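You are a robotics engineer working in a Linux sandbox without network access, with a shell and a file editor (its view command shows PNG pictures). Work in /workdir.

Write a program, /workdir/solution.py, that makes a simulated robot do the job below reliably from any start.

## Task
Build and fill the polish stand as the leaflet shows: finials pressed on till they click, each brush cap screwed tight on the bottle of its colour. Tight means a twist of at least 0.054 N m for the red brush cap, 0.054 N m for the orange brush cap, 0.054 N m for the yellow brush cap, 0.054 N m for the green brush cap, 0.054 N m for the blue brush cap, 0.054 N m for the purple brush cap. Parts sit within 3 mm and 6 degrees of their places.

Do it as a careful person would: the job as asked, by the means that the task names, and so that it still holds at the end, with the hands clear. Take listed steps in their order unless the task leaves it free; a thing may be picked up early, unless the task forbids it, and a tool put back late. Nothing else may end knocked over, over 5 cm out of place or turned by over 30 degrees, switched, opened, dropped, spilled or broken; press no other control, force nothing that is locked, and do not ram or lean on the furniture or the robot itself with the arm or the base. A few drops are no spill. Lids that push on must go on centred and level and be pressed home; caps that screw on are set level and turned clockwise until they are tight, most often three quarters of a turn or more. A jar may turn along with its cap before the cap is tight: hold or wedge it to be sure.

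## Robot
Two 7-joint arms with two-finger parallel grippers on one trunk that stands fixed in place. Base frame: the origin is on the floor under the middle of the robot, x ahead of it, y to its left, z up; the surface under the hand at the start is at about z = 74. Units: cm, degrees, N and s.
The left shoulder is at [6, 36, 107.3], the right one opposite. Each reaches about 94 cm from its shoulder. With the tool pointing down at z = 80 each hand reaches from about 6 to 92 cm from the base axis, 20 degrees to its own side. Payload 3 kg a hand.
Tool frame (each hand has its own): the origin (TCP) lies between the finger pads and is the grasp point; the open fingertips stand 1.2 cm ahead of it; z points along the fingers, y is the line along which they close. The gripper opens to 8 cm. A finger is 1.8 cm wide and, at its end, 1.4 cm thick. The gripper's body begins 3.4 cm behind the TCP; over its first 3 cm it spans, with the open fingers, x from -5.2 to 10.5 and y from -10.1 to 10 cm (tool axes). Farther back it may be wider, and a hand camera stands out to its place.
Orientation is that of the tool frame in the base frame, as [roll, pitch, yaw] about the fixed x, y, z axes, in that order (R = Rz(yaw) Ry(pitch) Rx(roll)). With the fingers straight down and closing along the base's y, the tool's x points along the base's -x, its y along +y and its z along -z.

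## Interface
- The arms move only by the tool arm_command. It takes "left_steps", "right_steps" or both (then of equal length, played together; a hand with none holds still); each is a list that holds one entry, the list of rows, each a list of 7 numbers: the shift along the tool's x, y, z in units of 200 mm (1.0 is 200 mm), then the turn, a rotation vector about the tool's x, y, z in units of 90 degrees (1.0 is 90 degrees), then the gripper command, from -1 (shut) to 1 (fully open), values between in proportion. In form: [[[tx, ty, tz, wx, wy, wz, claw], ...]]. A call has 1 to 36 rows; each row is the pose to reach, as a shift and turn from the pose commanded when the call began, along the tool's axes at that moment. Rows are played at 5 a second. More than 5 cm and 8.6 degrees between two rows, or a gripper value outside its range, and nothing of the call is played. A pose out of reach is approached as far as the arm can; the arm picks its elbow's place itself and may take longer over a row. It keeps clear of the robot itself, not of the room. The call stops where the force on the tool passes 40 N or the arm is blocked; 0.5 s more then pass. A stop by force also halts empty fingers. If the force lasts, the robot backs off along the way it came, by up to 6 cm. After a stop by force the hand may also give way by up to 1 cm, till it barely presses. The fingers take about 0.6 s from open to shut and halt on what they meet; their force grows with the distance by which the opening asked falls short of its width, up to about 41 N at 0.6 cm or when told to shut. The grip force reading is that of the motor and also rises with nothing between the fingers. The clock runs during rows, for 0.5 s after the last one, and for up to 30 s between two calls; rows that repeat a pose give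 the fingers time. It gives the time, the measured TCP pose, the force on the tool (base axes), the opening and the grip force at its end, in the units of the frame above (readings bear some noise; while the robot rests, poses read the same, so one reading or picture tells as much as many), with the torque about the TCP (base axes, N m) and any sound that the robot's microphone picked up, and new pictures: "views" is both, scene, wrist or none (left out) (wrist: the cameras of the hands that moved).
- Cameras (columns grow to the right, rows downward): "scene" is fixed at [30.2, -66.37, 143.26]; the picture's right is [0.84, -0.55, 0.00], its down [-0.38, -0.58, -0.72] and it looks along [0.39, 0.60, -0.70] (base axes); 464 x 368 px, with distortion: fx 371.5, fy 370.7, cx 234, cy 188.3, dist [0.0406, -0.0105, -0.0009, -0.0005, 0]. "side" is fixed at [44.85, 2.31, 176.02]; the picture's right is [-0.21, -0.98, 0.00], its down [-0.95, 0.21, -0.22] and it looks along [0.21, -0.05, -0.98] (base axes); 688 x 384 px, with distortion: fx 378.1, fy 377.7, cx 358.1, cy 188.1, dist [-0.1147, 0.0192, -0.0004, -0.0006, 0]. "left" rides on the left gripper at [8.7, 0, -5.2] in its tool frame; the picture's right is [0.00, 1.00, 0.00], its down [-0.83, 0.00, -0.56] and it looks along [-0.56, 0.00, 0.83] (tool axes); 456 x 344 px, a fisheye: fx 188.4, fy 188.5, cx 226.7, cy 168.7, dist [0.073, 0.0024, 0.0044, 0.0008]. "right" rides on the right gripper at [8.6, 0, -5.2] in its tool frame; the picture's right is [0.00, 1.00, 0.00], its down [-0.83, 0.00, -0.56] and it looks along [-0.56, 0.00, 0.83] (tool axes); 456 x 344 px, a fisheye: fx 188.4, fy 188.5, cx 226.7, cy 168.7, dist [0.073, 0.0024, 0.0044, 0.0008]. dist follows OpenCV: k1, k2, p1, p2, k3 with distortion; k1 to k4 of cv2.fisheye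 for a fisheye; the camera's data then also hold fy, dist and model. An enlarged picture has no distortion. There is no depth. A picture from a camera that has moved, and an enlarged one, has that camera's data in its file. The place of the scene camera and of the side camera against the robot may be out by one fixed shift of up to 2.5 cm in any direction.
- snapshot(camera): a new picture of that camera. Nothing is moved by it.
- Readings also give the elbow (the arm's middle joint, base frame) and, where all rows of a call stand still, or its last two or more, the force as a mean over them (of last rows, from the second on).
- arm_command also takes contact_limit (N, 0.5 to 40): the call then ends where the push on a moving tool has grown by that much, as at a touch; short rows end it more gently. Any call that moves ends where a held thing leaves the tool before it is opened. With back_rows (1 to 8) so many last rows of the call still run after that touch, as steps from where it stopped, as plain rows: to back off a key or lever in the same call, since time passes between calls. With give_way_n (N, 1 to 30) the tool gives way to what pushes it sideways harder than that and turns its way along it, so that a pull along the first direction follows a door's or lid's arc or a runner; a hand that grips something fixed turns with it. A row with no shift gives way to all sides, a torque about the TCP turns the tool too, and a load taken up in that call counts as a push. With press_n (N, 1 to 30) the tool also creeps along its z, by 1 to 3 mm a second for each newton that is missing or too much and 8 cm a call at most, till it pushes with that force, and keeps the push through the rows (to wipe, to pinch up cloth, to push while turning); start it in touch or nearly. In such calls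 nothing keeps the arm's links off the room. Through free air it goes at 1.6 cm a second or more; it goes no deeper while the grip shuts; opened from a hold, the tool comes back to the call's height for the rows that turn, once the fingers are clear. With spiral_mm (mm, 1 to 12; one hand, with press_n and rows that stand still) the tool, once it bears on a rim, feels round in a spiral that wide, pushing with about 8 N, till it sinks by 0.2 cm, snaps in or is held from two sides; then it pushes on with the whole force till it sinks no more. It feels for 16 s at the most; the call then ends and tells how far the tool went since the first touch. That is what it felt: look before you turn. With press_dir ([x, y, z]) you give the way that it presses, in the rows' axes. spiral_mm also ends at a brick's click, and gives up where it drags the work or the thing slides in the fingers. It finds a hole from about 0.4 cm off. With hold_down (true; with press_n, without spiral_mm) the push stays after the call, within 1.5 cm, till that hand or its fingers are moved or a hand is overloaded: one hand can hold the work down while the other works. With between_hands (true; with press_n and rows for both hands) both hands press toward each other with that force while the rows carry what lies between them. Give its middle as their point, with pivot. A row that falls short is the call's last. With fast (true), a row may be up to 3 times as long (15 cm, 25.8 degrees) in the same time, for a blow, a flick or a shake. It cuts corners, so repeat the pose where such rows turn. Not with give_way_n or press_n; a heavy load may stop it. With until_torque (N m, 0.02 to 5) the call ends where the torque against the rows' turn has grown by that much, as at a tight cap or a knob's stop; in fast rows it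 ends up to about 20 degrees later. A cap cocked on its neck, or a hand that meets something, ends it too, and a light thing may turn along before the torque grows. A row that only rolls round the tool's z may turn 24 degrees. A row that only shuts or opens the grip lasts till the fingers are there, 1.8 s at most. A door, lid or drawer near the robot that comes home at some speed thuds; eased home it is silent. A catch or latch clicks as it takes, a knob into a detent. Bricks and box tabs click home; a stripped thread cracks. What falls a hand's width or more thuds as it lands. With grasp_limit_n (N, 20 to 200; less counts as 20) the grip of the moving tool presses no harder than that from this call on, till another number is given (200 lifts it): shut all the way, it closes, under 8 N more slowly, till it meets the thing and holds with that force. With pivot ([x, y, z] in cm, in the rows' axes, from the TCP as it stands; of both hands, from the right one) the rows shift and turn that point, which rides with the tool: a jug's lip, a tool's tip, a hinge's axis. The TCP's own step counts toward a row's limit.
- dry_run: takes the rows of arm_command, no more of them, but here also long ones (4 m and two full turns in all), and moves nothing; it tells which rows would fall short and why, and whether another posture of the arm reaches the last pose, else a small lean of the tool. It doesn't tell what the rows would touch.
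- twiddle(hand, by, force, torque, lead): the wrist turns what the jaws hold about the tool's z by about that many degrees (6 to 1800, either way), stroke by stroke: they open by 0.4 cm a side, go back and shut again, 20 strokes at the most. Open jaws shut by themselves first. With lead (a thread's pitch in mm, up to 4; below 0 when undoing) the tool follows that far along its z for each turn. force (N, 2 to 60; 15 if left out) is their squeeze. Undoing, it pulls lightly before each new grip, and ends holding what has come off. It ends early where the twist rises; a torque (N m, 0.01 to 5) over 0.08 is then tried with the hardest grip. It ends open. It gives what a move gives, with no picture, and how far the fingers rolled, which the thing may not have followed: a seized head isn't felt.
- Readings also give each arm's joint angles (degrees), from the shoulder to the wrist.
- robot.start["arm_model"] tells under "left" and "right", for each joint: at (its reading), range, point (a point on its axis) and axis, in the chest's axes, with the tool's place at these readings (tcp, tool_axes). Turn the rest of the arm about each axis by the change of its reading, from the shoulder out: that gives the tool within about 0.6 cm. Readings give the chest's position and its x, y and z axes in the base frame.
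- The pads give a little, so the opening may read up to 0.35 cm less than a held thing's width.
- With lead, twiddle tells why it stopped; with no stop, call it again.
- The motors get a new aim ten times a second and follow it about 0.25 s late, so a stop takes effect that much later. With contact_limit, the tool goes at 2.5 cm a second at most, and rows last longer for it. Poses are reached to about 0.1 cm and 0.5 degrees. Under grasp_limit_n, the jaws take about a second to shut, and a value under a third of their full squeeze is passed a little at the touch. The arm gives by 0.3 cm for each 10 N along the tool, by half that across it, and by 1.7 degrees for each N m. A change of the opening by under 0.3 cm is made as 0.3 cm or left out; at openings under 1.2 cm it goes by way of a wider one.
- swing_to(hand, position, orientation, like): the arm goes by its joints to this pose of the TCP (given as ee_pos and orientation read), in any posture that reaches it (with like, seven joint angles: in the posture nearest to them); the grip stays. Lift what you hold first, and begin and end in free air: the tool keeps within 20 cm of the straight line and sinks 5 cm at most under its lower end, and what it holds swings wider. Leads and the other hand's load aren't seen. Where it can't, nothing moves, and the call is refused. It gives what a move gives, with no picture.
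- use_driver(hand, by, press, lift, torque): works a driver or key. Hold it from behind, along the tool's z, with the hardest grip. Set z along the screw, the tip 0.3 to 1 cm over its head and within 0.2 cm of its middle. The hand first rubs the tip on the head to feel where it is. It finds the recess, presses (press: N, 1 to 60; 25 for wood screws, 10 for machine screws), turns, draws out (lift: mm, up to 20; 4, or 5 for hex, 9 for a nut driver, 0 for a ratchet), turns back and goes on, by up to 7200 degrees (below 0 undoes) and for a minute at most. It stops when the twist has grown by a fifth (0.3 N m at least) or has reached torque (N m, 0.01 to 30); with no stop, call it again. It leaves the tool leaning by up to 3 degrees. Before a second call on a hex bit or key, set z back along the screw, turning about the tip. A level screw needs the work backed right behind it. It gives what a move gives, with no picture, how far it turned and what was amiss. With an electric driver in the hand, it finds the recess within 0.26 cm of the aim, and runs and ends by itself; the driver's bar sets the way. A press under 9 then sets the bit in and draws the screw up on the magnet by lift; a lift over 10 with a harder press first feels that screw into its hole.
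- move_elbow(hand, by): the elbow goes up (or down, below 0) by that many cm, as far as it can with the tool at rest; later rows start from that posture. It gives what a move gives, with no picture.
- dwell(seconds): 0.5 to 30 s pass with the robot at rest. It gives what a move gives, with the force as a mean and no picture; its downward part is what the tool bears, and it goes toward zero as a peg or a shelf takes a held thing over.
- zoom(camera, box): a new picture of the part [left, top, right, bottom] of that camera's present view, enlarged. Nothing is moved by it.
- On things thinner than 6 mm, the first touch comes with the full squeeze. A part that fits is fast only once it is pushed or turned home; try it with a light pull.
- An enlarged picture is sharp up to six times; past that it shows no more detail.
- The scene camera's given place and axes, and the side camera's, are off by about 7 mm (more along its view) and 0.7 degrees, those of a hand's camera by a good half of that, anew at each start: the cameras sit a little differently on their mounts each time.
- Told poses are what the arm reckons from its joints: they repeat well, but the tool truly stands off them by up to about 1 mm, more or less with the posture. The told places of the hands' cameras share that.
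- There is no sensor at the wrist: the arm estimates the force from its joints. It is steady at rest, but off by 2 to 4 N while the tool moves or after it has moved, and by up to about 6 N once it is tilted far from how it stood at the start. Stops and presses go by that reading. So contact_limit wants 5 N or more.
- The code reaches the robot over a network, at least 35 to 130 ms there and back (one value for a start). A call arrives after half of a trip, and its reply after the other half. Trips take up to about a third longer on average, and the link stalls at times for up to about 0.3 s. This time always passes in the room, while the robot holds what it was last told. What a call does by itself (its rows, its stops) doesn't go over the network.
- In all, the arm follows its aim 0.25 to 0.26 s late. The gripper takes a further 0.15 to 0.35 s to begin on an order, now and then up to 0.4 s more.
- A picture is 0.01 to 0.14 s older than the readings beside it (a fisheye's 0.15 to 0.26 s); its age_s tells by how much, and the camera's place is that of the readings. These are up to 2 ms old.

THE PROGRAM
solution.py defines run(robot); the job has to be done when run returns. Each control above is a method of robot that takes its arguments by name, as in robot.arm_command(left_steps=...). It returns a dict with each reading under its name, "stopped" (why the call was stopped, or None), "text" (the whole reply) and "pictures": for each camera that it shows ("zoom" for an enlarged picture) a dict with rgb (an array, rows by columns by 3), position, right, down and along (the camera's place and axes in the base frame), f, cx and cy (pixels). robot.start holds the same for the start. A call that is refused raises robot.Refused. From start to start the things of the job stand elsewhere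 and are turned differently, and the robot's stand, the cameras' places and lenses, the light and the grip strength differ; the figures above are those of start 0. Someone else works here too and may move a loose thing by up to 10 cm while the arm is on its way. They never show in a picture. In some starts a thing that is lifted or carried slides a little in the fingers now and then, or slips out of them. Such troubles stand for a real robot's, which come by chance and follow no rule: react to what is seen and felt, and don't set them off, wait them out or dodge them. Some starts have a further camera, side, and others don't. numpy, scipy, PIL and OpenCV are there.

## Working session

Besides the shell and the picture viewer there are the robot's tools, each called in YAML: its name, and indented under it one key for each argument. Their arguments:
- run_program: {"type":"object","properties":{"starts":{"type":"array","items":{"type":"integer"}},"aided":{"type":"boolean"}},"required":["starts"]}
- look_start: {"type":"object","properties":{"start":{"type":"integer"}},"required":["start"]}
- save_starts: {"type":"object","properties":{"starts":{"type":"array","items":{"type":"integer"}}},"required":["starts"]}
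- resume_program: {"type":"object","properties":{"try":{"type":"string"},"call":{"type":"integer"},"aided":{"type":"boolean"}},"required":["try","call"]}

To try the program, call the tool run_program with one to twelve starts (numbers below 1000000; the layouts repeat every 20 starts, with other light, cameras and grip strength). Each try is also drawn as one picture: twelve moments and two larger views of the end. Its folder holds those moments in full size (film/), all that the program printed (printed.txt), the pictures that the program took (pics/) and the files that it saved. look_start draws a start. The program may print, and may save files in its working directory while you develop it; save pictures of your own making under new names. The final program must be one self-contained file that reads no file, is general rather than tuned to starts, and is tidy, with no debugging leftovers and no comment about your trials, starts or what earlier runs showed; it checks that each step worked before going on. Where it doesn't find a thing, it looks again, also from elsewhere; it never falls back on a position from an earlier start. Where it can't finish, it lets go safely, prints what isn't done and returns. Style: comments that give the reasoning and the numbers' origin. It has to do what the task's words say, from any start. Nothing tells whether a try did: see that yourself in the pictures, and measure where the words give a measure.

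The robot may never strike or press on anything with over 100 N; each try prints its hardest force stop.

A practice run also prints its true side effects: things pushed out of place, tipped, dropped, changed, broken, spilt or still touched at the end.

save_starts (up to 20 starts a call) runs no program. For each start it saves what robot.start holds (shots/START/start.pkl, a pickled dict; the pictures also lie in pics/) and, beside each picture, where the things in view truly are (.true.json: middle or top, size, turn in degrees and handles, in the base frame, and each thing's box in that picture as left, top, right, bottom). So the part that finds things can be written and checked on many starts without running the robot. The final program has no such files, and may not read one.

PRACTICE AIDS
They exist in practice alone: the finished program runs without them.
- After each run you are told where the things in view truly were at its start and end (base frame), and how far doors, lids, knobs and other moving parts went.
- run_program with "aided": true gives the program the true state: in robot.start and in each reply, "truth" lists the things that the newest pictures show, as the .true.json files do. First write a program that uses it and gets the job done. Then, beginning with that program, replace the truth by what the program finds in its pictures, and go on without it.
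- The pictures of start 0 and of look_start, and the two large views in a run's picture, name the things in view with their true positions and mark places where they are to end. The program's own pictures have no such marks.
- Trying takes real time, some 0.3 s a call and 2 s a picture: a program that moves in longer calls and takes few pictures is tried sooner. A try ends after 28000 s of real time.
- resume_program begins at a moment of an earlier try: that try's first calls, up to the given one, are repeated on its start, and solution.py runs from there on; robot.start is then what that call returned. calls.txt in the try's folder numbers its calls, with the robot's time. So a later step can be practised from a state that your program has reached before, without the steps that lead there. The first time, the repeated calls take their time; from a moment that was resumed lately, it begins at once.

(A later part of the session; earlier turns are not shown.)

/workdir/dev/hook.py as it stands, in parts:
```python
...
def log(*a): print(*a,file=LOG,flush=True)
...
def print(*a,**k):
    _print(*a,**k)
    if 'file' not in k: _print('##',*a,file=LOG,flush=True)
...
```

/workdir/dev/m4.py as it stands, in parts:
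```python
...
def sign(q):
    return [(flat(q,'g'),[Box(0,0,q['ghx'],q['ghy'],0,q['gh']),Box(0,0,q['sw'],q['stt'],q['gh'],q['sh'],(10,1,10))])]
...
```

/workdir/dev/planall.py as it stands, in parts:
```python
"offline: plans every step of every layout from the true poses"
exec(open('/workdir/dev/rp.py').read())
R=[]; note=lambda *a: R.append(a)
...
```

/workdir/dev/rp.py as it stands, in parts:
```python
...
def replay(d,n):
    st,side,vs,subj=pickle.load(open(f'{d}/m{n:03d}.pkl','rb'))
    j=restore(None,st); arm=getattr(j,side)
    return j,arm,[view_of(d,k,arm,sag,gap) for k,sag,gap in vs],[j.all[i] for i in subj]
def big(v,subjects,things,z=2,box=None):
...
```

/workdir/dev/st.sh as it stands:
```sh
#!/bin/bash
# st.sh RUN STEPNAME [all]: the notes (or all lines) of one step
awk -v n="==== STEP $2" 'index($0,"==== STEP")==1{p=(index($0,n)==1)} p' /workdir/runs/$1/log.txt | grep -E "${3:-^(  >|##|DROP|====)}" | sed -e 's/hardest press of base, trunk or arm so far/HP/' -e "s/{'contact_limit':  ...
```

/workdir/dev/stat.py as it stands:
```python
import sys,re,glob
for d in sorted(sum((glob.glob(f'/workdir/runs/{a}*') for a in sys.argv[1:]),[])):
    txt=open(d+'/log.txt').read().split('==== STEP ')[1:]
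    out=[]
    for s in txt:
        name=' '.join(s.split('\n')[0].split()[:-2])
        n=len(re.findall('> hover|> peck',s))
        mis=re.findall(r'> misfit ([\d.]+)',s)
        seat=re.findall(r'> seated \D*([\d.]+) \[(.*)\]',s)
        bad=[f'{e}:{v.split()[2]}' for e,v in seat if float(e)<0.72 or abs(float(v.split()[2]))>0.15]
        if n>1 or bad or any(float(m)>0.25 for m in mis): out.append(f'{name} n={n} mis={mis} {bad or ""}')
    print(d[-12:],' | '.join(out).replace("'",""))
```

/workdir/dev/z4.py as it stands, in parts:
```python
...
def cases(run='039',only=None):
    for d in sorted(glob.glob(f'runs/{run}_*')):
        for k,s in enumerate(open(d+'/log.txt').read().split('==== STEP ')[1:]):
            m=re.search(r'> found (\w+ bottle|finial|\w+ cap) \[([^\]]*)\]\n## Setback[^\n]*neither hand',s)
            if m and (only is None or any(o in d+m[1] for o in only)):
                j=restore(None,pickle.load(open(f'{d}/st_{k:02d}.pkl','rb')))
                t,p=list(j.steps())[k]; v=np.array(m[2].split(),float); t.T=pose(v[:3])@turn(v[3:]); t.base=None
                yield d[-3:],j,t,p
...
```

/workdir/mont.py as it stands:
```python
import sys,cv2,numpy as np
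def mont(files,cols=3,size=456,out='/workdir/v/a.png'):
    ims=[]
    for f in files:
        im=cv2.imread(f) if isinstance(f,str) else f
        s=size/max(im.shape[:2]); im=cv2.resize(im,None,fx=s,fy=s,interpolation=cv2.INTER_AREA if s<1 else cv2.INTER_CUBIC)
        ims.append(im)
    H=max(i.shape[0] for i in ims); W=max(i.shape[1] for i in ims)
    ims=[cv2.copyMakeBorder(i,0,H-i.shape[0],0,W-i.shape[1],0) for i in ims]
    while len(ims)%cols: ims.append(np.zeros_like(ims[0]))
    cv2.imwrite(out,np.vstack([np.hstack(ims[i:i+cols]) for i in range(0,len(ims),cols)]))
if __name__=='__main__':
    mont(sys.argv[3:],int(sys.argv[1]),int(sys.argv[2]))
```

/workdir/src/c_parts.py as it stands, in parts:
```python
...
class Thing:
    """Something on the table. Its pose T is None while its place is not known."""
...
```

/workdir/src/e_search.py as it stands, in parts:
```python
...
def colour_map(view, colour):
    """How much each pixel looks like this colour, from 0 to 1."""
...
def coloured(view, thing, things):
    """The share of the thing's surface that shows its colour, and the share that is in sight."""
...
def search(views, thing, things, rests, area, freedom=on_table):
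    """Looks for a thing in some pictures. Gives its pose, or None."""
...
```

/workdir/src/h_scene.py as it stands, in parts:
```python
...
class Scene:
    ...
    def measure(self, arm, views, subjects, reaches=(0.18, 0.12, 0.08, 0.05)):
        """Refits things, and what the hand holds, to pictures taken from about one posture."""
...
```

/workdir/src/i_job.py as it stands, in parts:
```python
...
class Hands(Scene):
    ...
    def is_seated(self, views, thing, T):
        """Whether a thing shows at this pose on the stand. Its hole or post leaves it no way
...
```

run_program:
  starts: [172,173,174,175,176,177,178,179,182,186,187,191]

```text
start 172: the program ran to its end; ended at 1315 s after 559 calls; force stops 0; side effects: none; picture: runs/042_start172/film.png
truly, at the start (base frame, cm): marble slab middle [67.2, -18.6, 78.0], turned -99.0 degrees; riser block middle [82.1, -42.3, 75.7], turned -86.0 degrees; well bar middle [55.9, -44.5, 74.7], turned -109.0 degrees; well bar middle [72.2, -49.7, 74.7], turned -81.0 degrees; colour sign middle [88.1, -1.5, 82.6], turned -110.0 degrees; red polish bottle middle [67.8, 11.0, 76.3], turned -92.0 degrees; orange polish bottle middle [54.2, -3.7, 76.3], turned -89.0 degrees; yellow polish bottle middle [66.8, 19.2, 76.3], turned -74.0 degrees; green polish bottle middle [49.5, 14.5, 76.3], turned -68.0 degrees; blue polish bottle middle [55.5, 10.2, 76.3], turned -102.0 degrees; purple polish bottle middle [60.1, 0.2, 76.3], turned -108.0 degrees; brass finial middle [84.5, -18.6, 74.9], turned -64.0 degrees; brass finial middle [80.1, -25.1, 74.9], turned -68.0 degrees; red brush cap middle [75.2, 15.8, 77.8], turned -94.0 degrees; orange brush cap middle [74.3, 3.2, 77.8], turned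 -94.0 degrees; yellow brush cap middle [75.8, 24.2, 77.8], turned -94.0 degrees
truly, at the end (base frame, cm): marble slab middle [67.2, -18.6, 78.0], turned -99.0 degrees; riser block middle [68.4, -18.8, 77.9], turned -99.0 degrees; well bar middle [62.2, -17.8, 76.9], turned -99.0 degrees; well bar middle [68.4, -18.8, 80.3], turned -99.0 degrees; colour sign middle [73.3, -19.6, 82.8], turned -99.0 degrees; red polish bottle middle [63.2, -11.9, 78.5], turned -99.0 degrees; orange polish bottle middle [62.2, -17.8, 78.5], turned 171.0 degrees; yellow polish bottle middle [61.3, -23.8, 78.5], turned -101.0 degrees; green polish bottle middle [69.3, -12.9, 81.9], turned -99.0 degrees; blue polish bottle middle [68.4, -18.8, 81.9], turned 81.0 degrees; purple polish bottle middle [67.4, -24.7, 81.9], turned -99.0 degrees; brass finial middle [66.8, -28.5, 82.0], turned -43.0 degrees; brass finial middle [69.9, -9.1, 82.0], turned -43.0 degrees; red brush cap middle [63.2, -11.9, 80.2], turned 77.0 degrees; orange brush cap middle [62.2, -17.8, 80.2], turned 92.0 degrees; yellow brush cap middle [61.3, -23.8, 80.2], turned 89.0 degrees
Setback at the blue bottle: the blue bottle has slipped out of the fingers.
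The stand is built and filled.

start 173: the program ran to its end; ended at 1295 s after 525 calls; force stops 0; side effects: none; picture: runs/042_start173/film.png
truly, at the start (base frame, cm): marble slab middle [67.5, -17.4, 78.0], turned -90.0 degrees; riser block middle [76.3, -42.6, 75.7], turned -100.0 degrees; well bar middle [53.6, -45.8, 74.7], turned -110.0 degrees; well bar middle [66.6, -47.2, 74.7], turned -83.0 degrees; colour sign middle [90.3, 0.3, 82.6], turned -78.0 degrees; red polish bottle middle [69.2, 9.3, 76.3], turned -114.0 degrees; orange polish bottle middle [54.9, -11.0, 76.3], turned -85.0 degrees; yellow polish bottle middle [60.8, 4.0, 76.3], turned -94.0 degrees; green polish bottle middle [48.8, 12.8, 76.3], turned -83.0 degrees; blue polish bottle middle [48.8, 6.0, 76.3], turned -82.0 degrees; purple polish bottle middle [68.1, 2.1, 76.3], turned -112.0 degrees; brass finial middle [78.1, -9.2, 74.9], turned -82.0 degrees; brass finial middle [78.3, -20.0, 74.9], turned -88.0 degrees; red brush cap middle [76.0, 12.3, 77.8], turned -86.0 degrees; orange brush cap middle [76.9, -0.3, 77.8], turned -86.0 degrees; yellow brush cap middle [75.4, 20.7, 77.8], turned -86.0 degrees
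truly, at the end (base frame, cm): marble slab middle [67.5, -17.4, 78.0], turned -90.0 degrees; riser block middle [68.7, -17.4, 77.9], turned -90.0 degrees; well bar middle [62.5, -17.4, 76.9], turned -90.0 degrees; well bar middle [68.7, -17.4, 80.3], turned -90.0 degrees; colour sign middle [73.7, -17.4, 82.8], turned -90.0 degrees; red polish bottle middle [62.5, -11.5, 78.5], turned -90.0 degrees; orange polish bottle middle [62.5, -17.4, 78.5], turned 90.0 degrees; yellow polish bottle middle [62.4, -23.4, 78.5], turned -179.0 degrees; green polish bottle middle [68.7, -11.4, 81.9], turned -90.0 degrees; blue polish bottle middle [68.6, -17.4, 81.9], turned -91.0 degrees; purple polish bottle middle [68.6, -23.4, 81.9], turned -180.0 degrees; brass finial middle [68.7, -7.6, 82.0], turned 173.0 degrees; brass finial middle [68.6, -27.2, 82.0], turned -178.0 degrees; red brush cap middle [62.5, -11.5, 80.2], turned 64.0 degrees; orange brush cap middle [62.5, -17.4, 80.2], turned 78.0 degrees; yellow brush cap middle [62.4, -23.4, 80.2], turned 79.0 degrees
Setback at the orange bottle: the orange bottle has slipped out of the fingers.
The stand is built and filled.

start 174: the program ran to its end; ended at 1160 s after 483 calls; force stops 0; side effects: none; picture: runs/042_start174/film.png
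truly, at the start (base frame, cm): marble slab middle [64.0, -20.4, 78.0], turned -90.0 degrees; riser block middle [77.2, -40.2, 75.7], turned -97.0 degrees; well bar middle [47.5, -40.1, 74.7], turned -81.0 degrees; well bar middle [63.3, -46.7, 74.7], turned -92.0 degrees; colour sign middle [83.1, 7.3, 82.6], turned -97.0 degrees; red polish bottle middle [65.1, 8.7, 76.3], turned -88.0 degrees; orange polish bottle middle [53.3, -2.2, 76.3], turned -107.0 degrees; yellow polish bottle middle [58.9, 4.0, 76.3], turned -98.0 degrees; green polish bottle middle [61.3, 19.8, 76.3], turned -97.0 degrees; blue polish bottle middle [56.0, 10.0, 76.3], turned -57.0 degrees; purple polish bottle middle [58.8, -3.0, 76.3], turned -62.0 degrees; brass finial middle [76.6, -23.8, 74.9], turned -109.0 degrees; brass finial middle [80.3, -18.6, 74.9], turned -83.0 degrees; red brush cap middle [74.2, 12.1, 77.8], turned -94.0 degrees; orange brush cap middle [73.4, -0.5, 77.8], turned -94.0 degrees; yellow brush cap middle [74.7, 20.5, 77.8], turned -94.0 degrees
truly, at the end (base frame, cm): marble slab middle [64.0, -20.4, 78.0], turned -90.0 degrees; riser block middle [65.2, -20.4, 77.9], turned -90.0 degrees; well bar middle [59.0, -20.4, 76.9], turned -90.0 degrees; well bar middle [65.2, -20.4, 80.3], turned -90.0 degrees; colour sign middle [70.3, -20.4, 82.8], turned -90.0 degrees; red polish bottle middle [58.9, -14.5, 78.5], turned -90.0 degrees; orange polish bottle middle [59.0, -20.4, 78.5], turned -180.0 degrees; yellow polish bottle middle [59.0, -26.4, 78.5], turned 178.0 degrees; green polish bottle middle [65.1, -14.4, 81.9], turned -90.0 degrees; blue polish bottle middle [65.2, -20.5, 81.9], turned -91.0 degrees; purple polish bottle middle [65.2, -26.4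, 81.9], turned -90.0 degrees; brass finial middle [65.1, -10.6, 82.0], turned -94.0 degrees; brass finial middle [65.2, -30.2, 82.0], turned -67.0 degrees; red brush cap middle [58.9, -14.5, 80.2], turned 41.0 degrees; orange brush cap middle [59.0, -20.4, 80.2], turned 87.0 degrees; yellow brush cap middle [59.0, -26.4, 80.2], turned 99.0 degrees
The stand is built and filled.

start 175: the program ran to its end; ended at 1193 s after 503 calls; force stops 0; side effects: none; picture: runs/042_start175/film.png
truly, at the start (base frame, cm): marble slab middle [61.0, -17.6, 78.0], turned -84.0 degrees; riser block middle [76.3, -44.9, 75.7], turned -89.0 degrees; well bar middle [49.1, -44.0, 74.7], turned -78.0 degrees; well bar middle [68.4, -42.9, 74.7], turned -89.0 degrees; colour sign middle [86.3, 5.1, 82.6], turned -81.0 degrees; red polish bottle middle [64.5, 10.0, 76.3], turned -86.0 degrees; orange polish bottle middle [59.1, 1.7, 76.3], turned -117.0 degrees; yellow polish bottle middle [79.0, 17.7, 76.3], turned -54.0 degrees; green polish bottle middle [53.4, 6.2, 76.3], turned -83.0 degrees; blue polish bottle middle [50.4, -1.0, 76.3], turned -86.0 degrees; purple polish bottle middle [64.2, -0.9, 76.3], turned -109.0 degrees; brass finial middle [78.2, -30.6, 74.9], turned -130.0 degrees; brass finial middle [75.1, -25.3, 74.9], turned -90.0 degrees; red brush cap middle [72.5, 13.4, 77.8], turned -90.0 degrees; orange brush cap middle [72.4, 0.8, 77.8], turned -90.0 degrees; yellow brush cap middle [72.5, 21.8, 77.8], turned -90.0 degrees
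truly, at the end (base frame, cm): marble slab middle [61.0, -17.6, 78.0], turned -84.0 degrees; riser block middle [62.2, -17.4, 77.9], turned -84.0 degrees; well bar middle [56.0, -18.1, 76.9], turned -85.0 degrees; well bar middle [62.2, -17.4, 80.3], turned -85.0 degrees; colour sign middle [67.2, -16.9, 82.8], turned -84.0 degrees; red polish bottle middle [55.5, -12.1, 78.5], turned -84.0 degrees; orange polish bottle middle [56.0, -18.1, 78.5], turned -174.0 degrees; yellow polish bottle middle [56.6, -24.0, 78.5], turned -174.0 degrees; green polish bottle middle [61.6, -11.5, 81.9], turned -84.0 degrees; blue polish bottle middle [62.2, -17.4, 81.9], turned -84.0 degrees; purple polish bottle middle [62.8, -23.4, 81.9], turned -84.0 degrees; brass finial middle [61.2, -7.7, 82.0], turned -109.0 degrees; brass finial middle [63.2, -27.2, 82.0], turned -70.0 degrees; red brush cap middle [55.5, -12.1, 80.2], turned 81.0 degrees; orange brush cap middle [56.0, -18.1, 80.2], turned 66.0 degrees; yellow brush cap middle [56.6, -24.0, 80.2], turned 51.0 degrees
Setback at the riser: the riser has slipped out of the fingers.
The stand is built and filled.

start 176: the program ran to its end; ended at 1295 s after 536 calls; force stops 0; side effects: none; picture: runs/042_start176/film.png
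truly, at the start (base frame, cm): marble slab middle [64.5, -19.6, 78.0], turned -80.0 degrees; riser block middle [76.9, -47.2, 75.7], turned -84.0 degrees; well bar middle [50.6, -47.5, 74.7], turned -105.0 degrees; well bar middle [63.2, -45.6, 74.7], turned -87.0 degrees; colour sign middle [84.7, 2.8, 82.6], turned -67.0 degrees; red polish bottle middle [66.4, 9.3, 76.3], turned -101.0 degrees; orange polish bottle middle [46.5, -11.1, 76.3], turned -72.0 degrees; yellow polish bottle middle [64.8, 20.8, 76.3], turned -112.0 degrees; green polish bottle middle [51.4, 4.8, 76.3], turned -88.0 degrees; blue polish bottle middle [46.2, -5.0, 76.3], turned -50.0 degrees; purple polish bottle middle [55.7, -1.9, 76.3], turned -111.0 degrees; brass finial middle [77.1, -16.0, 74.9], turned -76.0 degrees; brass finial middle [77.2, -26.2, 74.9], turned -106.0 degrees; red brush cap middle [74.1, 10.7, 77.8], turned -91.0 degrees; orange brush cap middle [73.8, -1.9, 77.8], turned -91.0 degrees; yellow brush cap middle [74.3, 19.1, 77.8], turned -91.0 degrees
truly, at the end (base frame, cm): marble slab middle [64.5, -19.6, 78.0], turned -80.0 degrees; riser block middle [65.6, -19.4, 77.9], turned -80.0 degrees; well bar middle [59.5, -20.5, 76.9], turned -81.0 degrees; well bar middle [65.6, -19.4, 80.3], turned -81.0 degrees; colour sign middle [70.5, -18.6, 82.8], turned -80.0 degrees; red polish bottle middle [58.5, -14.6, 78.5], turned 100.0 degrees; orange polish bottle middle [59.5, -20.5, 78.5], turned 100.0 degrees; yellow polish bottle middle [60.5, -26.4, 78.5], turned 98.0 degrees; green polish bottle middle [64.6, -13.5, 81.9], turned -80.0 degrees; blue polish bottle middle [65.6, -19.5, 81.9], turned -80.0 degrees; purple polish bottle middle [66.6,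 -25.4, 81.9], turned -170.0 degrees; brass finial middle [67.3, -29.1, 82.0], turned -171.0 degrees; brass finial middle [64.0, -9.8, 82.0], turned -82.0 degrees; red brush cap middle [58.5, -14.6, 80.2], turned 53.0 degrees; orange brush cap middle [59.5, -20.5, 80.2], turned 68.0 degrees; yellow brush cap middle [60.5, -26.4, 80.2], turned 97.0 degrees
Setback at the blue bottle: the blue bottle has slipped out of the fingers.
Setback at the orange bottle: the orange bottle has slipped out of the fingers.
The stand is built and filled.

start 177: the program ran to its end; ended at 1228 s after 529 calls; force stops 0; side effects: none; picture: runs/042_start177/film.png
truly, at the start (base frame, cm): marble slab middle [63.3, -18.4, 78.0], turned -83.0 degrees; riser block middle [76.3, -45.5, 75.7], turned -91.0 degrees; well bar middle [55.1, -46.0, 74.7], turned -71.0 degrees; well bar middle [65.9, -48.0, 74.7], turned -84.0 degrees; colour sign middle [89.9, -1.0, 82.6], turned -100.0 degrees; red polish bottle middle [64.7, 6.1, 76.3], turned -90.0 degrees; orange polish bottle middle [47.5, -4.8, 76.3], turned -72.0 degrees; yellow polish bottle middle [65.1, 12.4, 76.3], turned -91.0 degrees; green polish bottle middle [47.0, 15.4, 76.3], turned -75.0 degrees; blue polish bottle middle [60.2, -0.5, 76.3], turned -104.0 degrees; purple polish bottle middle [76.5, -9.0, 76.3], turned -72.0 degrees; brass finial middle [76.7, -24.8, 74.9], turned -101.0 degrees; brass finial middle [76.4, -18.0, 74.9], turned -115.0 degrees; red brush cap middle [75.7, 13.2, 77.8], turned -93.0 degrees; orange brush cap middle [75.2, 0.6, 77.8], turned -93.0 degrees; yellow brush cap middle [76.1, 21.6, 77.8], turned -93.0 degrees
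truly, at the end (base frame, cm): marble slab middle [63.3, -18.4, 78.0], turned -83.0 degrees; riser block middle [64.5, -18.3, 77.9], turned -83.0 degrees; well bar middle [58.3, -19.1, 76.9], turned -83.0 degrees; well bar middle [64.5, -18.3, 80.3], turned -83.0 degrees; colour sign middle [69.4, -17.7, 82.8], turned -83.0 degrees; red polish bottle middle [57.6, -13.1, 78.5], turned -83.0 degrees; orange polish bottle middle [58.3, -19.0, 78.5], turned -173.0 degrees; yellow polish bottle middle [59.0, -25.0, 78.5], turned -83.0 degrees; green polish bottle middle [63.7, -12.3, 81.9], turned -83.0 degrees; blue polish bottle middle [64.5, -18.3, 81.9], turned -82.0 degrees; purple polish bottle middle [65.2, -24.2, 81.9], turned -83.0 degrees; brass finial middle [63.3, -8.5, 82.0], turned -79.0 degrees; brass finial middle [65.7, -28.0, 82.0], turned -123.0 degrees; red brush cap middle [57.6, -13.1, 80.2], turned 80.0 degrees; orange brush cap middle [58.3, -19.0, 80.2], turned 80.0 degrees; yellow brush cap middle [59.0, -25.0, 80.2], turned 94.0 degrees
Setback at the finial: the finial is not where it was.
The stand is built and filled.

start 178: the program ran to its end; ended at 1240 s after 518 calls; force stops 0; side effects: none; picture: runs/042_start178/film.png
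truly, at the start (base frame, cm): marble slab middle [63.7, -17.1, 78.0], turned -103.0 degrees; riser block middle [74.5, -45.4, 75.7], turned -89.0 degrees; well bar middle [57.6, -49.2, 74.7], turned -97.0 degrees; well bar middle [67.3, -45.0, 74.7], turned -89.0 degrees; colour sign middle [88.5, 1.8, 82.6], turned -59.0 degrees; red polish bottle middle [64.4, 5.9, 76.3], turned -70.0 degrees; orange polish bottle middle [46.2, -4.1, 76.3], turned -125.0 degrees; yellow polish bottle middle [66.4, 13.4, 76.3], turned -85.0 degrees; green polish bottle middle [66.9, 19.9, 76.3], turned -118.0 degrees; blue polish bottle middle [60.3, 11.3, 76.3], turned -125.0 degrees; purple polish bottle middle [58.3, 1.0, 76.3], turned -113.0 degrees; brass finial middle [79.4, -17.1, 74.9], turned -109.0 degrees; brass finial middle [76.7, -29.3, 74.9], turned -89.0 degrees; red brush cap middle [74.3, 14.0, 77.8], turned -80.0 degrees; orange brush cap middle [76.4, 1.6, 77.8], turned -80.0 degrees; yellow brush cap middle [72.9, 22.3, 77.8], turned -80.0 degrees
truly, at the end (base frame, cm): marble slab middle [63.7, -17.1, 78.0], turned -103.0 degrees; riser block middle [64.9, -17.4, 77.9], turned -103.0 degrees; well bar middle [58.8, -16.0, 76.9], turned -104.0 degrees; well bar middle [64.8, -17.4, 80.3], turned -104.0 degrees; colour sign middle [69.7, -18.5, 82.8], turned -103.0 degrees; red polish bottle middle [60.2, -10.1, 78.5], turned -103.0 degrees; orange polish bottle middle [58.8, -16.0, 78.5], turned -13.0 degrees; yellow polish bottle middle [57.4, -21.8, 78.5], turned -105.0 degrees; green polish bottle middle [66.2, -11.5, 81.9], turned 167.0 degrees; blue polish bottle middle [64.8, -17.4, 81.9], turned -105.0 degrees; purple polish bottle middle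 [63.4, -23.2, 81.9], turned -103.0 degrees; brass finial middle [67.1, -7.8, 82.0], turned -77.0 degrees; brass finial middle [62.6, -26.9, 82.0], turned -87.0 degrees; red brush cap middle [60.2, -10.1, 80.2], turned 71.0 degrees; orange brush cap middle [58.8, -16.0, 80.2], turned 86.0 degrees; yellow brush cap middle [57.4, -21.8, 80.2], turned 84.0 degrees
Setback at the purple bottle: the purple bottle is not where it was.
Setback at the sign: the sign does not sit in its place.
The stand is built and filled.

start 179: the program ran to its end; ended at 1205 s after 507 calls; force stops 0; side effects: none; picture: runs/042_start179/film.png
truly, at the start (base frame, cm): marble slab middle [64.5, -17.4, 78.0], turned -99.0 degrees; riser block middle [79.4, -43.5, 75.7], turned -88.0 degrees; well bar middle [47.0, -38.1, 74.7], turned -106.0 degrees; well bar middle [66.8, -48.0, 74.7], turned -104.0 degrees; colour sign middle [86.6, 4.8, 82.6], turned -67.0 degrees; red polish bottle middle [66.7, 8.1, 76.3], turned -77.0 degrees; orange polish bottle middle [50.7, -9.6, 76.3], turned -72.0 degrees; yellow polish bottle middle [64.2, 15.5, 76.3], turned -66.0 degrees; green polish bottle middle [61.5, 20.6, 76.3], turned -82.0 degrees; blue polish bottle middle [52.4, 3.2, 76.3], turned -59.0 degrees; purple polish bottle middle [63.9, 3.0, 76.3], turned -107.0 degrees; brass finial middle [77.5, -21.3, 74.9], turned -75.0 degrees; brass finial middle [77.0, -26.8, 74.9], turned -116.0 degrees; red brush cap middle [72.6, 14.4, 77.8], turned -91.0 degrees; orange brush cap middle [72.2, 1.8, 77.8], turned -91.0 degrees; yellow brush cap middle [72.8, 22.8, 77.8], turned -91.0 degrees
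truly, at the end (base frame, cm): marble slab middle [64.5, -17.4, 78.0], turned -99.0 degrees; riser block middle [65.7, -17.6, 77.9], turned -99.0 degrees; well bar middle [59.6, -16.7, 76.9], turned -99.0 degrees; well bar middle [65.7, -17.6, 80.3], turned -99.0 degrees; colour sign middle [70.6, -18.3, 82.8], turned -99.0 degrees; red polish bottle middle [60.4, -10.8, 78.5], turned -99.0 degrees; orange polish bottle middle [59.6, -16.7, 78.5], turned -99.0 degrees; yellow polish bottle middle [58.6, -22.5, 78.5], turned -100.0 degrees; green polish bottle middle [66.6, -11.7, 81.9], turned 172.0 degrees; blue polish bottle middle [65.7, -17.7, 81.9], turned -98.0 degrees; purple polish bottle middle [64.8, -23.6, 81.9], turned 171.0 degrees; brass finial middle [64.2, -27.3, 82.0], turned -54.0 degrees; brass finial middle [67.1, -7.9, 82.0], turned -95.0 degrees; red brush cap middle [60.4, -10.8, 80.2], turned 80.0 degrees; orange brush cap middle [59.6, -16.7, 80.2], turned 65.0 degrees; yellow brush cap middle [58.6, -22.5, 80.2], turned 79.0 degrees
Setback at the green bottle: the green bottle is not where it was.
The stand is built and filled.

start 182: the program ran to its end; ended at 1184 s after 494 calls; force stops 0; side effects: none; picture: runs/042_start182/film.png
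truly, at the start (base frame, cm): marble slab middle [67.9, -20.0, 78.0], turned -93.0 degrees; riser block middle [78.4, -48.5, 75.7], turned -90.0 degrees; well bar middle [47.4, -37.0, 74.7], turned -93.0 degrees; well bar middle [60.5, -47.7, 74.7], turned -60.0 degrees; colour sign middle [81.3, 2.8, 82.6], turned -89.0 degrees; red polish bottle middle [65.1, -3.7, 76.3], turned -123.0 degrees; orange polish bottle middle [50.3, -7.4, 76.3], turned -122.0 degrees; yellow polish bottle middle [67.2, 18.8, 76.3], turned -69.0 degrees; green polish bottle middle [66.0, 9.4, 76.3], turned -126.0 degrees; blue polish bottle middle [49.2, 4.4, 76.3], turned -94.0 degrees; purple polish bottle middle [55.7, -1.2, 76.3], turned -63.0 degrees; brass finial middle [79.1, -17.2, 74.9], turned -115.0 degrees; brass finial middle [79.3, -22.1, 74.9], turned -89.0 degrees; red brush cap middle [74.2, 13.4, 77.8], turned -88.0 degrees; orange brush cap middle [74.6, 0.8, 77.8], turned -88.0 degrees; yellow brush cap middle [73.8, 21.8, 77.8], turned -88.0 degrees
truly, at the end (base frame, cm): marble slab middle [67.9, -20.0, 78.0], turned -93.0 degrees; riser block middle [69.1, -20.0, 77.9], turned -93.0 degrees; well bar middle [62.9, -19.8, 76.9], turned -93.0 degrees; well bar middle [69.1, -20.1, 80.3], turned -93.0 degrees; colour sign middle [74.1, -20.3, 82.8], turned -93.0 degrees; red polish bottle middle [63.2, -13.8, 78.5], turned 87.0 degrees; orange polish bottle middle [62.9, -19.8, 78.5], turned 177.0 degrees; yellow polish bottle middle [62.6, -25.8, 78.5], turned -92.0 degrees; green polish bottle middle [69.4, -14.1, 81.9], turned 177.0 degrees; blue polish bottle middle [69.1, -20.1, 81.9], turned -92.0 degrees; purple polish bottle middle [68.8, -26.1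, 81.9], turned -92.0 degrees; brass finial middle [69.5, -10.3, 82.0], turned 167.0 degrees; brass finial middle [68.6, -29.9, 82.0], turned 179.0 degrees; red brush cap middle [63.2, -13.8, 80.2], turned 60.0 degrees; orange brush cap middle [62.9, -19.8, 80.2], turned 59.0 degrees; yellow brush cap middle [62.6, -25.8, 80.2], turned 121.0 degrees
The stand is built and filled.

start 186: the program ran to its end; ended at 1238 s after 523 calls; force stops 0; side effects: none; picture: runs/042_start186/film.png
truly, at the start (base frame, cm): marble slab middle [67.2, -17.1, 78.0], turned -84.0 degrees; riser block middle [78.8, -42.5, 75.7], turned -92.0 degrees; well bar middle [57.2, -49.7, 74.7], turned -85.0 degrees; well bar middle [69.6, -50.3, 74.7], turned -94.0 degrees; colour sign middle [88.6, 2.3, 82.6], turned -74.0 degrees; red polish bottle middle [67.1, 11.2, 76.3], turned -85.0 degrees; orange polish bottle middle [51.1, -6.0, 76.3], turned -100.0 degrees; yellow polish bottle middle [66.5, 6.2, 76.3], turned -118.0 degrees; green polish bottle middle [49.7, 12.0, 76.3], turned -71.0 degrees; blue polish bottle middle [50.7, 1.9, 76.3], turned -117.0 degrees; purple polish bottle middle [60.1, 3.6, 76.3], turned -90.0 degrees; brass finial middle [80.0, -8.5, 74.9], turned -94.0 degrees; brass finial middle [82.8, -17.8, 74.9], turned -125.0 degrees; red brush cap middle [76.3, 12.9, 77.8], turned -89.0 degrees; orange brush cap middle [76.5, 0.3, 77.8], turned -89.0 degrees; yellow brush cap middle [76.2, 21.3, 77.8], turned -89.0 degrees
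truly, at the end (base frame, cm): marble slab middle [67.2, -17.1, 78.0], turned -84.0 degrees; riser block middle [68.4, -17.0, 77.9], turned -84.0 degrees; well bar middle [68.4, -17.0, 80.3], turned -84.0 degrees; well bar middle [62.2, -17.6, 76.9], turned -84.0 degrees; colour sign middle [73.4, -16.4, 82.8], turned -84.0 degrees; red polish bottle middle [61.6, -11.7, 78.5], turned -174.0 degrees; orange polish bottle middle [62.2, -17.6, 78.5], turned -174.0 degrees; yellow polish bottle middle [62.8, -23.6, 78.5], turned -174.0 degrees; green polish bottle middle [67.8, -11.0, 81.9], turned -84.0 degrees; blue polish bottle middle [68.4, -17.0, 81.9], turned -83.0 degrees; purple polish bottle middle [69.0, -23.0, 81.9], turned -84.0 degrees; brass finial middle [67.3, -7.2, 82.0], turned -167.0 degrees; brass finial middle [69.4, -26.7, 82.0], turned -148.0 degrees; red brush cap middle [61.6, -11.7, 80.2], turned 83.0 degrees; orange brush cap middle [62.2, -17.6, 80.2], turned 97.0 degrees; yellow brush cap middle [62.8, -23.6, 80.2], turned 114.0 degrees
Setback at the well bar: the well bar has slipped out of the fingers.
Setback at the finial: the finial is not where it was.
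The stand is built and filled.

start 187: the program ran to its end; ended at 1336 s after 534 calls; force stops 0; side effects: none; picture: runs/042_start187/film.png
truly, at the start (base frame, cm): marble slab middle [68.5, -18.1, 78.0], turned -98.0 degrees; riser block middle [80.7, -45.4, 75.7], turned -84.0 degrees; well bar middle [52.4, -47.6, 74.7], turned -101.0 degrees; well bar middle [64.0, -44.4, 74.7], turned -102.0 degrees; colour sign middle [84.9, 3.9, 82.6], turned -100.0 degrees; red polish bottle middle [54.3, 2.9, 76.3], turned -127.0 degrees; orange polish bottle middle [63.9, 6.0, 76.3], turned -92.0 degrees; yellow polish bottle middle [67.2, 10.7, 76.3], turned -93.0 degrees; green polish bottle middle [58.1, 20.4, 76.3], turned -59.0 degrees; blue polish bottle middle [60.2, 11.5, 76.3], turned -67.0 degrees; purple polish bottle middle [53.6, -7.4, 76.3], turned -95.0 degrees; brass finial middle [80.5, -18.1, 74.9], turned -97.0 degrees; brass finial middle [81.6, -29.9, 74.9], turned -90.0 degrees; red brush cap middle [75.3, 17.6, 77.8], turned -95.0 degrees; orange brush cap middle [74.2, 5.0, 77.8], turned -95.0 degrees; yellow brush cap middle [76.1, 25.9, 77.8], turned -95.0 degrees
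truly, at the end (base frame, cm): marble slab middle [68.5, -18.1, 78.0], turned -98.0 degrees; riser block middle [69.7, -18.3, 77.9], turned -98.0 degrees; well bar middle [63.5, -17.4, 76.9], turned -98.0 degrees; well bar middle [69.7, -18.2, 80.3], turned -98.0 degrees; colour sign middle [74.8, -18.9, 82.8], turned -98.0 degrees; red polish bottle middle [64.3, -11.5, 78.5], turned 172.0 degrees; orange polish bottle middle [63.5, -17.4, 78.5], turned -98.0 degrees; yellow polish bottle middle [62.7, -23.4, 78.5], turned -99.0 degrees; green polish bottle middle [70.5, -12.3, 81.9], turned -98.0 degrees; blue polish bottle middle [69.7, -18.1, 81.9], turned -97.0 degrees; purple polish bottle middle [68.9, -24.2, 81.9], turned -98.0 degrees; brass finial middle [68.4, -28.0, 82.0], turned 180.0 degrees; brass finial middle [71.0, -8.5, 82.0], turned -37.0 degrees; red brush cap middle [64.3, -11.5, 80.2], turned 76.0 degrees; orange brush cap middle [63.5, -17.4, 80.2], turned 94.0 degrees; yellow brush cap middle [62.7, -23.4, 80.2], turned 77.0 degrees
Setback at the riser: the riser is not where it was.
The stand is built and filled.

start 191: the program ran to its end; ended at 1203 s after 499 calls; force stops 0; side effects: none; picture: runs/042_start191/film.png
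truly, at the start (base frame, cm): marble slab middle [67.7, -17.2, 78.0], turned -91.0 degrees; riser block middle [82.0, -40.6, 75.7], turned -86.0 degrees; well bar middle [46.9, -40.4, 74.7], turned -123.0 degrees; well bar middle [68.4, -44.6, 74.7], turned -100.0 degrees; colour sign middle [84.7, 7.1, 82.6], turned -98.0 degrees; red polish bottle middle [54.2, 10.7, 76.3], turned -86.0 degrees; orange polish bottle middle [48.6, -1.0, 76.3], turned -95.0 degrees; yellow polish bottle middle [67.2, 16.9, 76.3], turned -86.0 degrees; green polish bottle middle [60.9, 13.3, 76.3], turned -102.0 degrees; blue polish bottle middle [55.6, 2.6, 76.3], turned -115.0 degrees; purple polish bottle middle [64.7, 3.9, 76.3], turned -91.0 degrees; brass finial middle [78.9, -15.4, 74.9], turned -117.0 degrees; brass finial middle [82.4, -25.6, 74.9], turned -96.0 degrees; red brush cap middle [74.7, 14.4, 77.8], turned -82.0 degrees; orange brush cap middle [76.4, 2.0, 77.8], turned -82.0 degrees; yellow brush cap middle [73.5, 22.8, 77.8], turned -82.0 degrees
truly, at the end (base frame, cm): marble slab middle [67.7, -17.2, 78.0], turned -91.0 degrees; riser block middle [68.9, -17.2, 77.9], turned -91.0 degrees; well bar middle [62.7, -17.1, 76.9], turned -91.0 degrees; well bar middle [68.9, -17.2, 80.3], turned -91.0 degrees; colour sign middle [73.9, -17.2, 82.8], turned -91.0 degrees; red polish bottle middle [62.8, -11.1, 78.5], turned 179.0 degrees; orange polish bottle middle [62.7, -17.1, 78.5], turned 179.0 degrees; yellow polish bottle middle [62.6, -23.0, 78.5], turned -92.0 degrees; green polish bottle middle [69.0, -11.2, 81.9], turned -91.0 degrees; blue polish bottle middle [68.9, -17.2, 81.9], turned -91.0 degrees; purple polish bottle middle [68.8, -23.1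, 81.9], turned -91.0 degrees; brass finial middle [68.8, -27.0, 82.0], turned 153.0 degrees; brass finial middle [69.0, -7.4, 82.0], turned -66.0 degrees; red brush cap middle [62.8, -11.1, 80.2], turned 68.0 degrees; orange brush cap middle [62.7, -17.1, 80.2], turned 82.0 degrees; yellow brush cap middle [62.6, -23.0, 80.2], turned 126.0 degrees
The stand is built and filled.
```

```bash
cd /workdir; python3 dev/stat.py 042; W=200 dev/st.sh 042_start178 sign '^(  >|##|====|   measure)'; ls runs/042_start178 | grep -v '^[pmo][0-9]\|^st_'; ls runs/042_start178/pics | tail -3;  ls runs/042_start178/film
```

```text
042_start172 blue bottle n=3 mis=[0.04, 0.07, 0.03] [0.20:-0.5]
042_start173 orange bottle n=1 mis=[0.03] [0.20:-0.29] | red cap n=1 mis=[0.04] [0.98:0.18]
042_start174 orange cap n=1 mis=[0.02] [0.98:0.18]
042_start175 riser n=1 mis=[0.04] [0.16:0.23] | yellow bottle n=1 mis=[0.04] [0.71:0.04]
042_start176 blue bottle n=1 mis=[0.07] [0.26:-0.53] | red bottle n=1 mis=[0.05] [0.70:-0.03] | orange bottle n=1 mis=[0.06] [0.22:-0.5] | yellow bottle n=1 mis=[0.09] [1.00:0.16]
042_start177 finial n=1 mis=[0.06] [0.24:0.29] | yellow cap n=2 mis=[0.73, 0.12]  | blue cap n=2 mis=[0.65, 0.06] 
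042_start178 purple bottle n=1 mis=[0.04] [0.20:-0.45] | sign n=1 mis=[0.01] [0.65:-0.05]
042_start179 green bottle n=1 mis=[0.02] [0.00:0.] | purple cap n=2 mis=[0.65, 0.02] 
042_start182 
042_start186 well bar n=1 mis=[0.10] [0.14:-0.15] | finial n=1 mis=[0.01] [0.42:-0.22] | red bottle n=1 mis=[0.03] [0.71:0.01]
042_start187 riser n=1 mis=[0.10] [0.16:-0.1] | orange cap n=3 mis=[0.67, 0.73, 0.08]  | blue cap n=2 mis=[0.57, 0.03] 
042_start191 
==== STEP sign cpu 67
 > plan left 0 [ -6.18 0. 15.68 0. 135. -0. ] 0.83
 > confirm sign 0.97 [-0.22 -0.11 -0. 0. 0. 0.24]
 measure [119] sag [-0.03 0.06 0.05] sign 1.00/71 [ 0.08 0.07 -0.26]
 measure [120] sag [-0.05 -0.03 0.07] slab 0.93/80 [ 0.04 -0.07 -0.12] riser 0.61/28 [ 0.01 -0.06 -0.08] well bar 0.68/95 [-0.04 -0.06 -0.13] red bottle 0.82/61 [-0.05 0.04 0.17] red cap 0.87/44 [-0.0
 > in hand 0.94 123.00
 measure [121, 122] sag [-0.06 0.06 0.08] slab 0.91/103 [-0.19 0.04 0.2 ] riser 0.90/45 [-0.23 0.05 0.12] well bar 0.68/41 [0.18 0.07 0.18] well bar 0.69/121 [-0.18 0.13 0.17]
 measure [121, 122] sag [-0.06 0.05 0.08] slab 0.91/104 [-0.06 0. 0.04] riser 0.92/45 [-0.04 0. 0. ] well bar 0.58/42 [0.01 0.01 0.03] well bar 0.75/120 [-0.06 0.01 0.01]
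 > peck 0 [-0.05 0. -0.06 -0.05 0.28 -0.09]
 > level [-0.39 -0.04 0.58 -0.25 1.48 -0.21]
 > down [-0.43 -0.04 -0.17 -0.25 1.58 -0.21]
 > in hand 0.87 108.00
 > slid? 50.77 50.88 0.87 [-0.2 0.05 0.12 0.32 0.39 -0.26]
 > misfit 0.01
 measure [126] sag [-0.03 -0.04 0.03] slab 0.93/80 [ 0.2 -0.05 -0.28] riser 0.76/28 [ 0.23 -0.05 -0.23] well bar 0.70/94 [-0.15 -0.07 -0.22] red bottle 0.83/61 [-0.06 0.19 -0.43] red cap 0.88/44 [-0.0
 measure [127] sag [-0.03 -0.01 0.06] slab 0.86/57 [ 0.08 -0.05 0.13] riser 0.90/27 [ 0.06 -0.05 0.18] well bar 0.61/71 [ 0.03 -0.01 0.13] well bar 0.76/80 [ 0.1 -0.07 0.09]
 > seated sign 0.65 [-0.03 0.01 -0.05 -0.18 -0.03 -0.04]
## Setback at the sign: the sign does not sit in its place.
 > seated sign 0.72 [ 0. -0. 0.01 -0.04 -0. 0.1 ]
 > found sign [ 69.58 -18.55 74.6 0. -0. -103.52]
## The stand is built and filled.
calls.txt
film
film.png
log.txt
pics
printed.txt
solution.py
568_zoom.png
570_zoom.json
570_zoom.png
00_0s.png
01_36s.png
02_97s.png
03_126s.png
04_181s.png
05_252s.png
06_356s.png
07_489s.png
08_731s.png
09_914s.png
10_1079s.png
11_1240s.png
```

View /workdir/runs/042_start178/film.png

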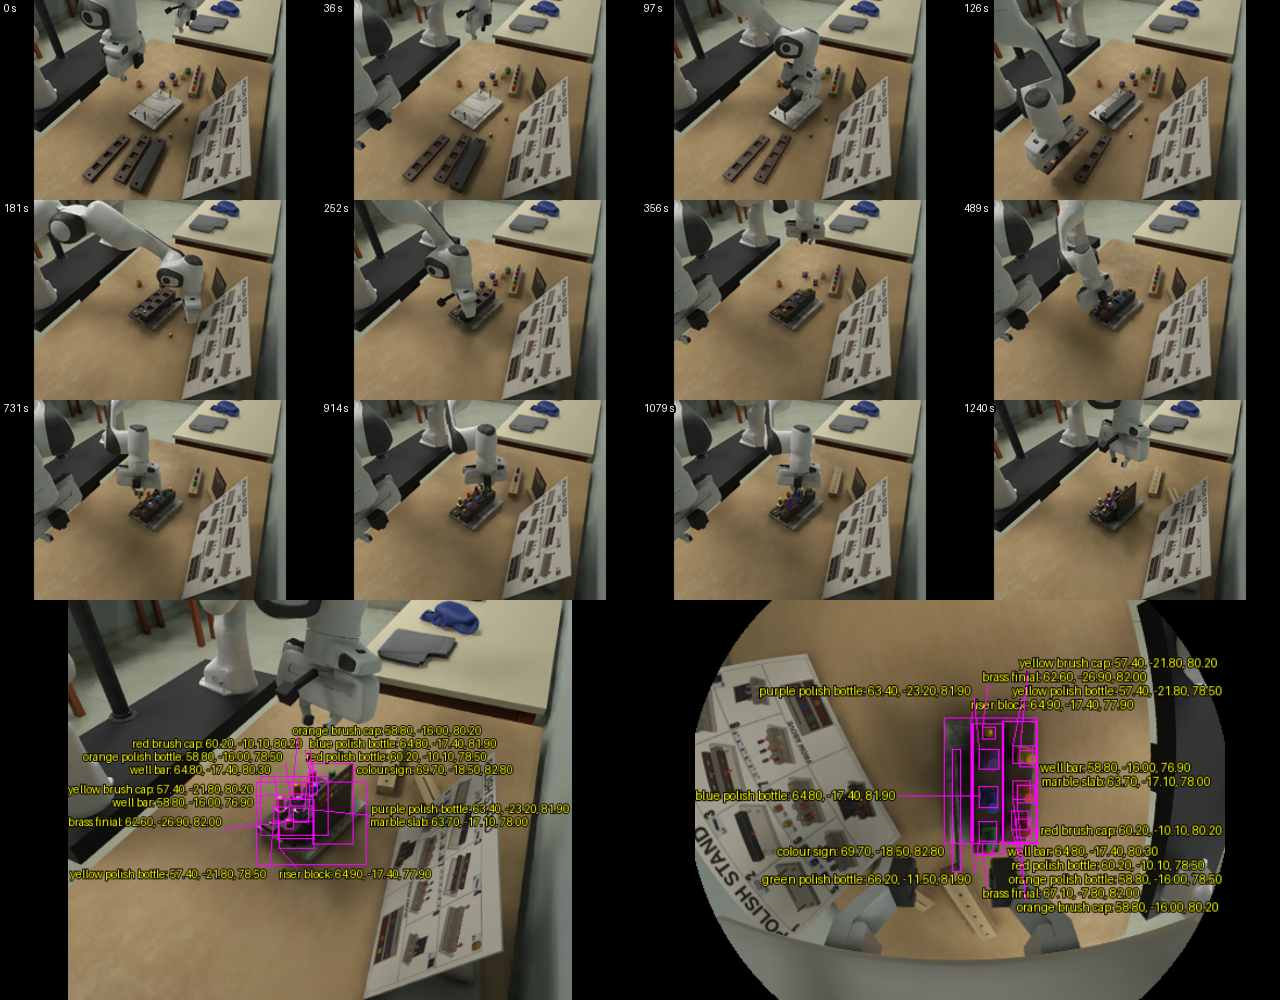

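```bash
cd /workdir; cat > /tmp/v8.py <<'E'
exec(open('/workdir/dev/rp.py').read())
import re
R=[]; note=lambda *a: R.append(a)
ims=[]
for d in sorted(glob.glob('runs/042_*')):
    s=open(d+'/log.txt').read().split('==== STEP ')[-1]
    m=re.search(r'measure \[(\d+)\][^\n]*\n  > seated sign ([\d.]+)',s)
    if not m: continue
    j,arm,views,subj=replay(d,int(m[1])); j.measure(arm,views,subj,(0.3,0.2,0.12,0.08))
    ok=j.is_seated(views,j.sign,j.sign.T)
    tr=Thing('sign','black',T=j.sign.T); co=[t for t in j.things if t is not j.sign]+[tr]
    print(d[-12:],m[2],ok,round(R[-1][2],2),R[-1][3],'colour',np.round(coloured(views[0],tr,co),2),m[1])
    if d[-3:] in('178','174'):
        ims.append(big(views[0],[j.sign],j.things,1)); ims.append(cv2.cvtColor((colour_map(views[0],'black')*255).astype(np.uint8),cv2.COLOR_GRAY2BGR))
H=max(i.shape[0] for i in ims); W=max(i.shape[1] for i in ims)
ims=[cv2.copyMakeBorder(i,0,H-i.shape[0],0,W-i.shape[1],cv2.BORDER_CONSTANT) for i in ims]
cv2.imwrite('v/a.png',np.vstack([np.hstack(ims[:2]),np.hstack(ims[2:])]))
E
python3 /tmp/v8.py
```

```text
042_start172 0.97 True 0.97 [ 0.07 -0.01  0.03  0.    0.07  0.29] colour [0.96 0.41] 134
042_start173 0.89 True 0.89 [-0.05  0.01 -0.04 -0.24 -0.07 -0.2 ] colour [0.76 0.43] 128
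042_start174 0.95 True 0.95 [ 0.08  0.01  0.02 -0.64  0.01  0.23] colour [0.92 0.41] 121
042_start175 0.92 True 0.92 [-0.02  0.   -0.   -0.06 -0.19 -0.15] colour [0.85 0.42] 125
042_start176 0.94 True 0.94 [-0.02  0.01 -0.03 -0.15 -0.17 -0.17] colour [0.9  0.42] 135
042_start177 0.89 True 0.89 [ 0.04  0.01 -0.01 -0.13  0.05  0.22] colour [0.78 0.43] 131
042_start178 0.65 False 0.65 [-0.03  0.01 -0.05 -0.18 -0.03 -0.04] colour [0.33 0.42] 127
042_start179 0.98 True 0.98 [-0.04 -0.01 -0.01 -0.1  -0.14 -0.11] colour [0.94 0.43] 129
042_start182 0.91 True 0.91 [-0.02  0.01 -0.04 -0.19 -0.28 -0.34] colour [0.83 0.41] 121
042_start186 0.92 True 0.92 [-0.04 -0.   -0.05 -0.19 -0.12 -0.11] colour [0.83 0.44] 131
042_start187 0.93 True 0.93 [ 0.03  0.03  0.05 -0.85 -0.09  0.14] colour [0.87 0.42] 133
042_start191 0.96 True 0.96 [ 0.02  0.01 -0.03 -0.19  0.11  0.19] colour [0.94 0.41] 124
```

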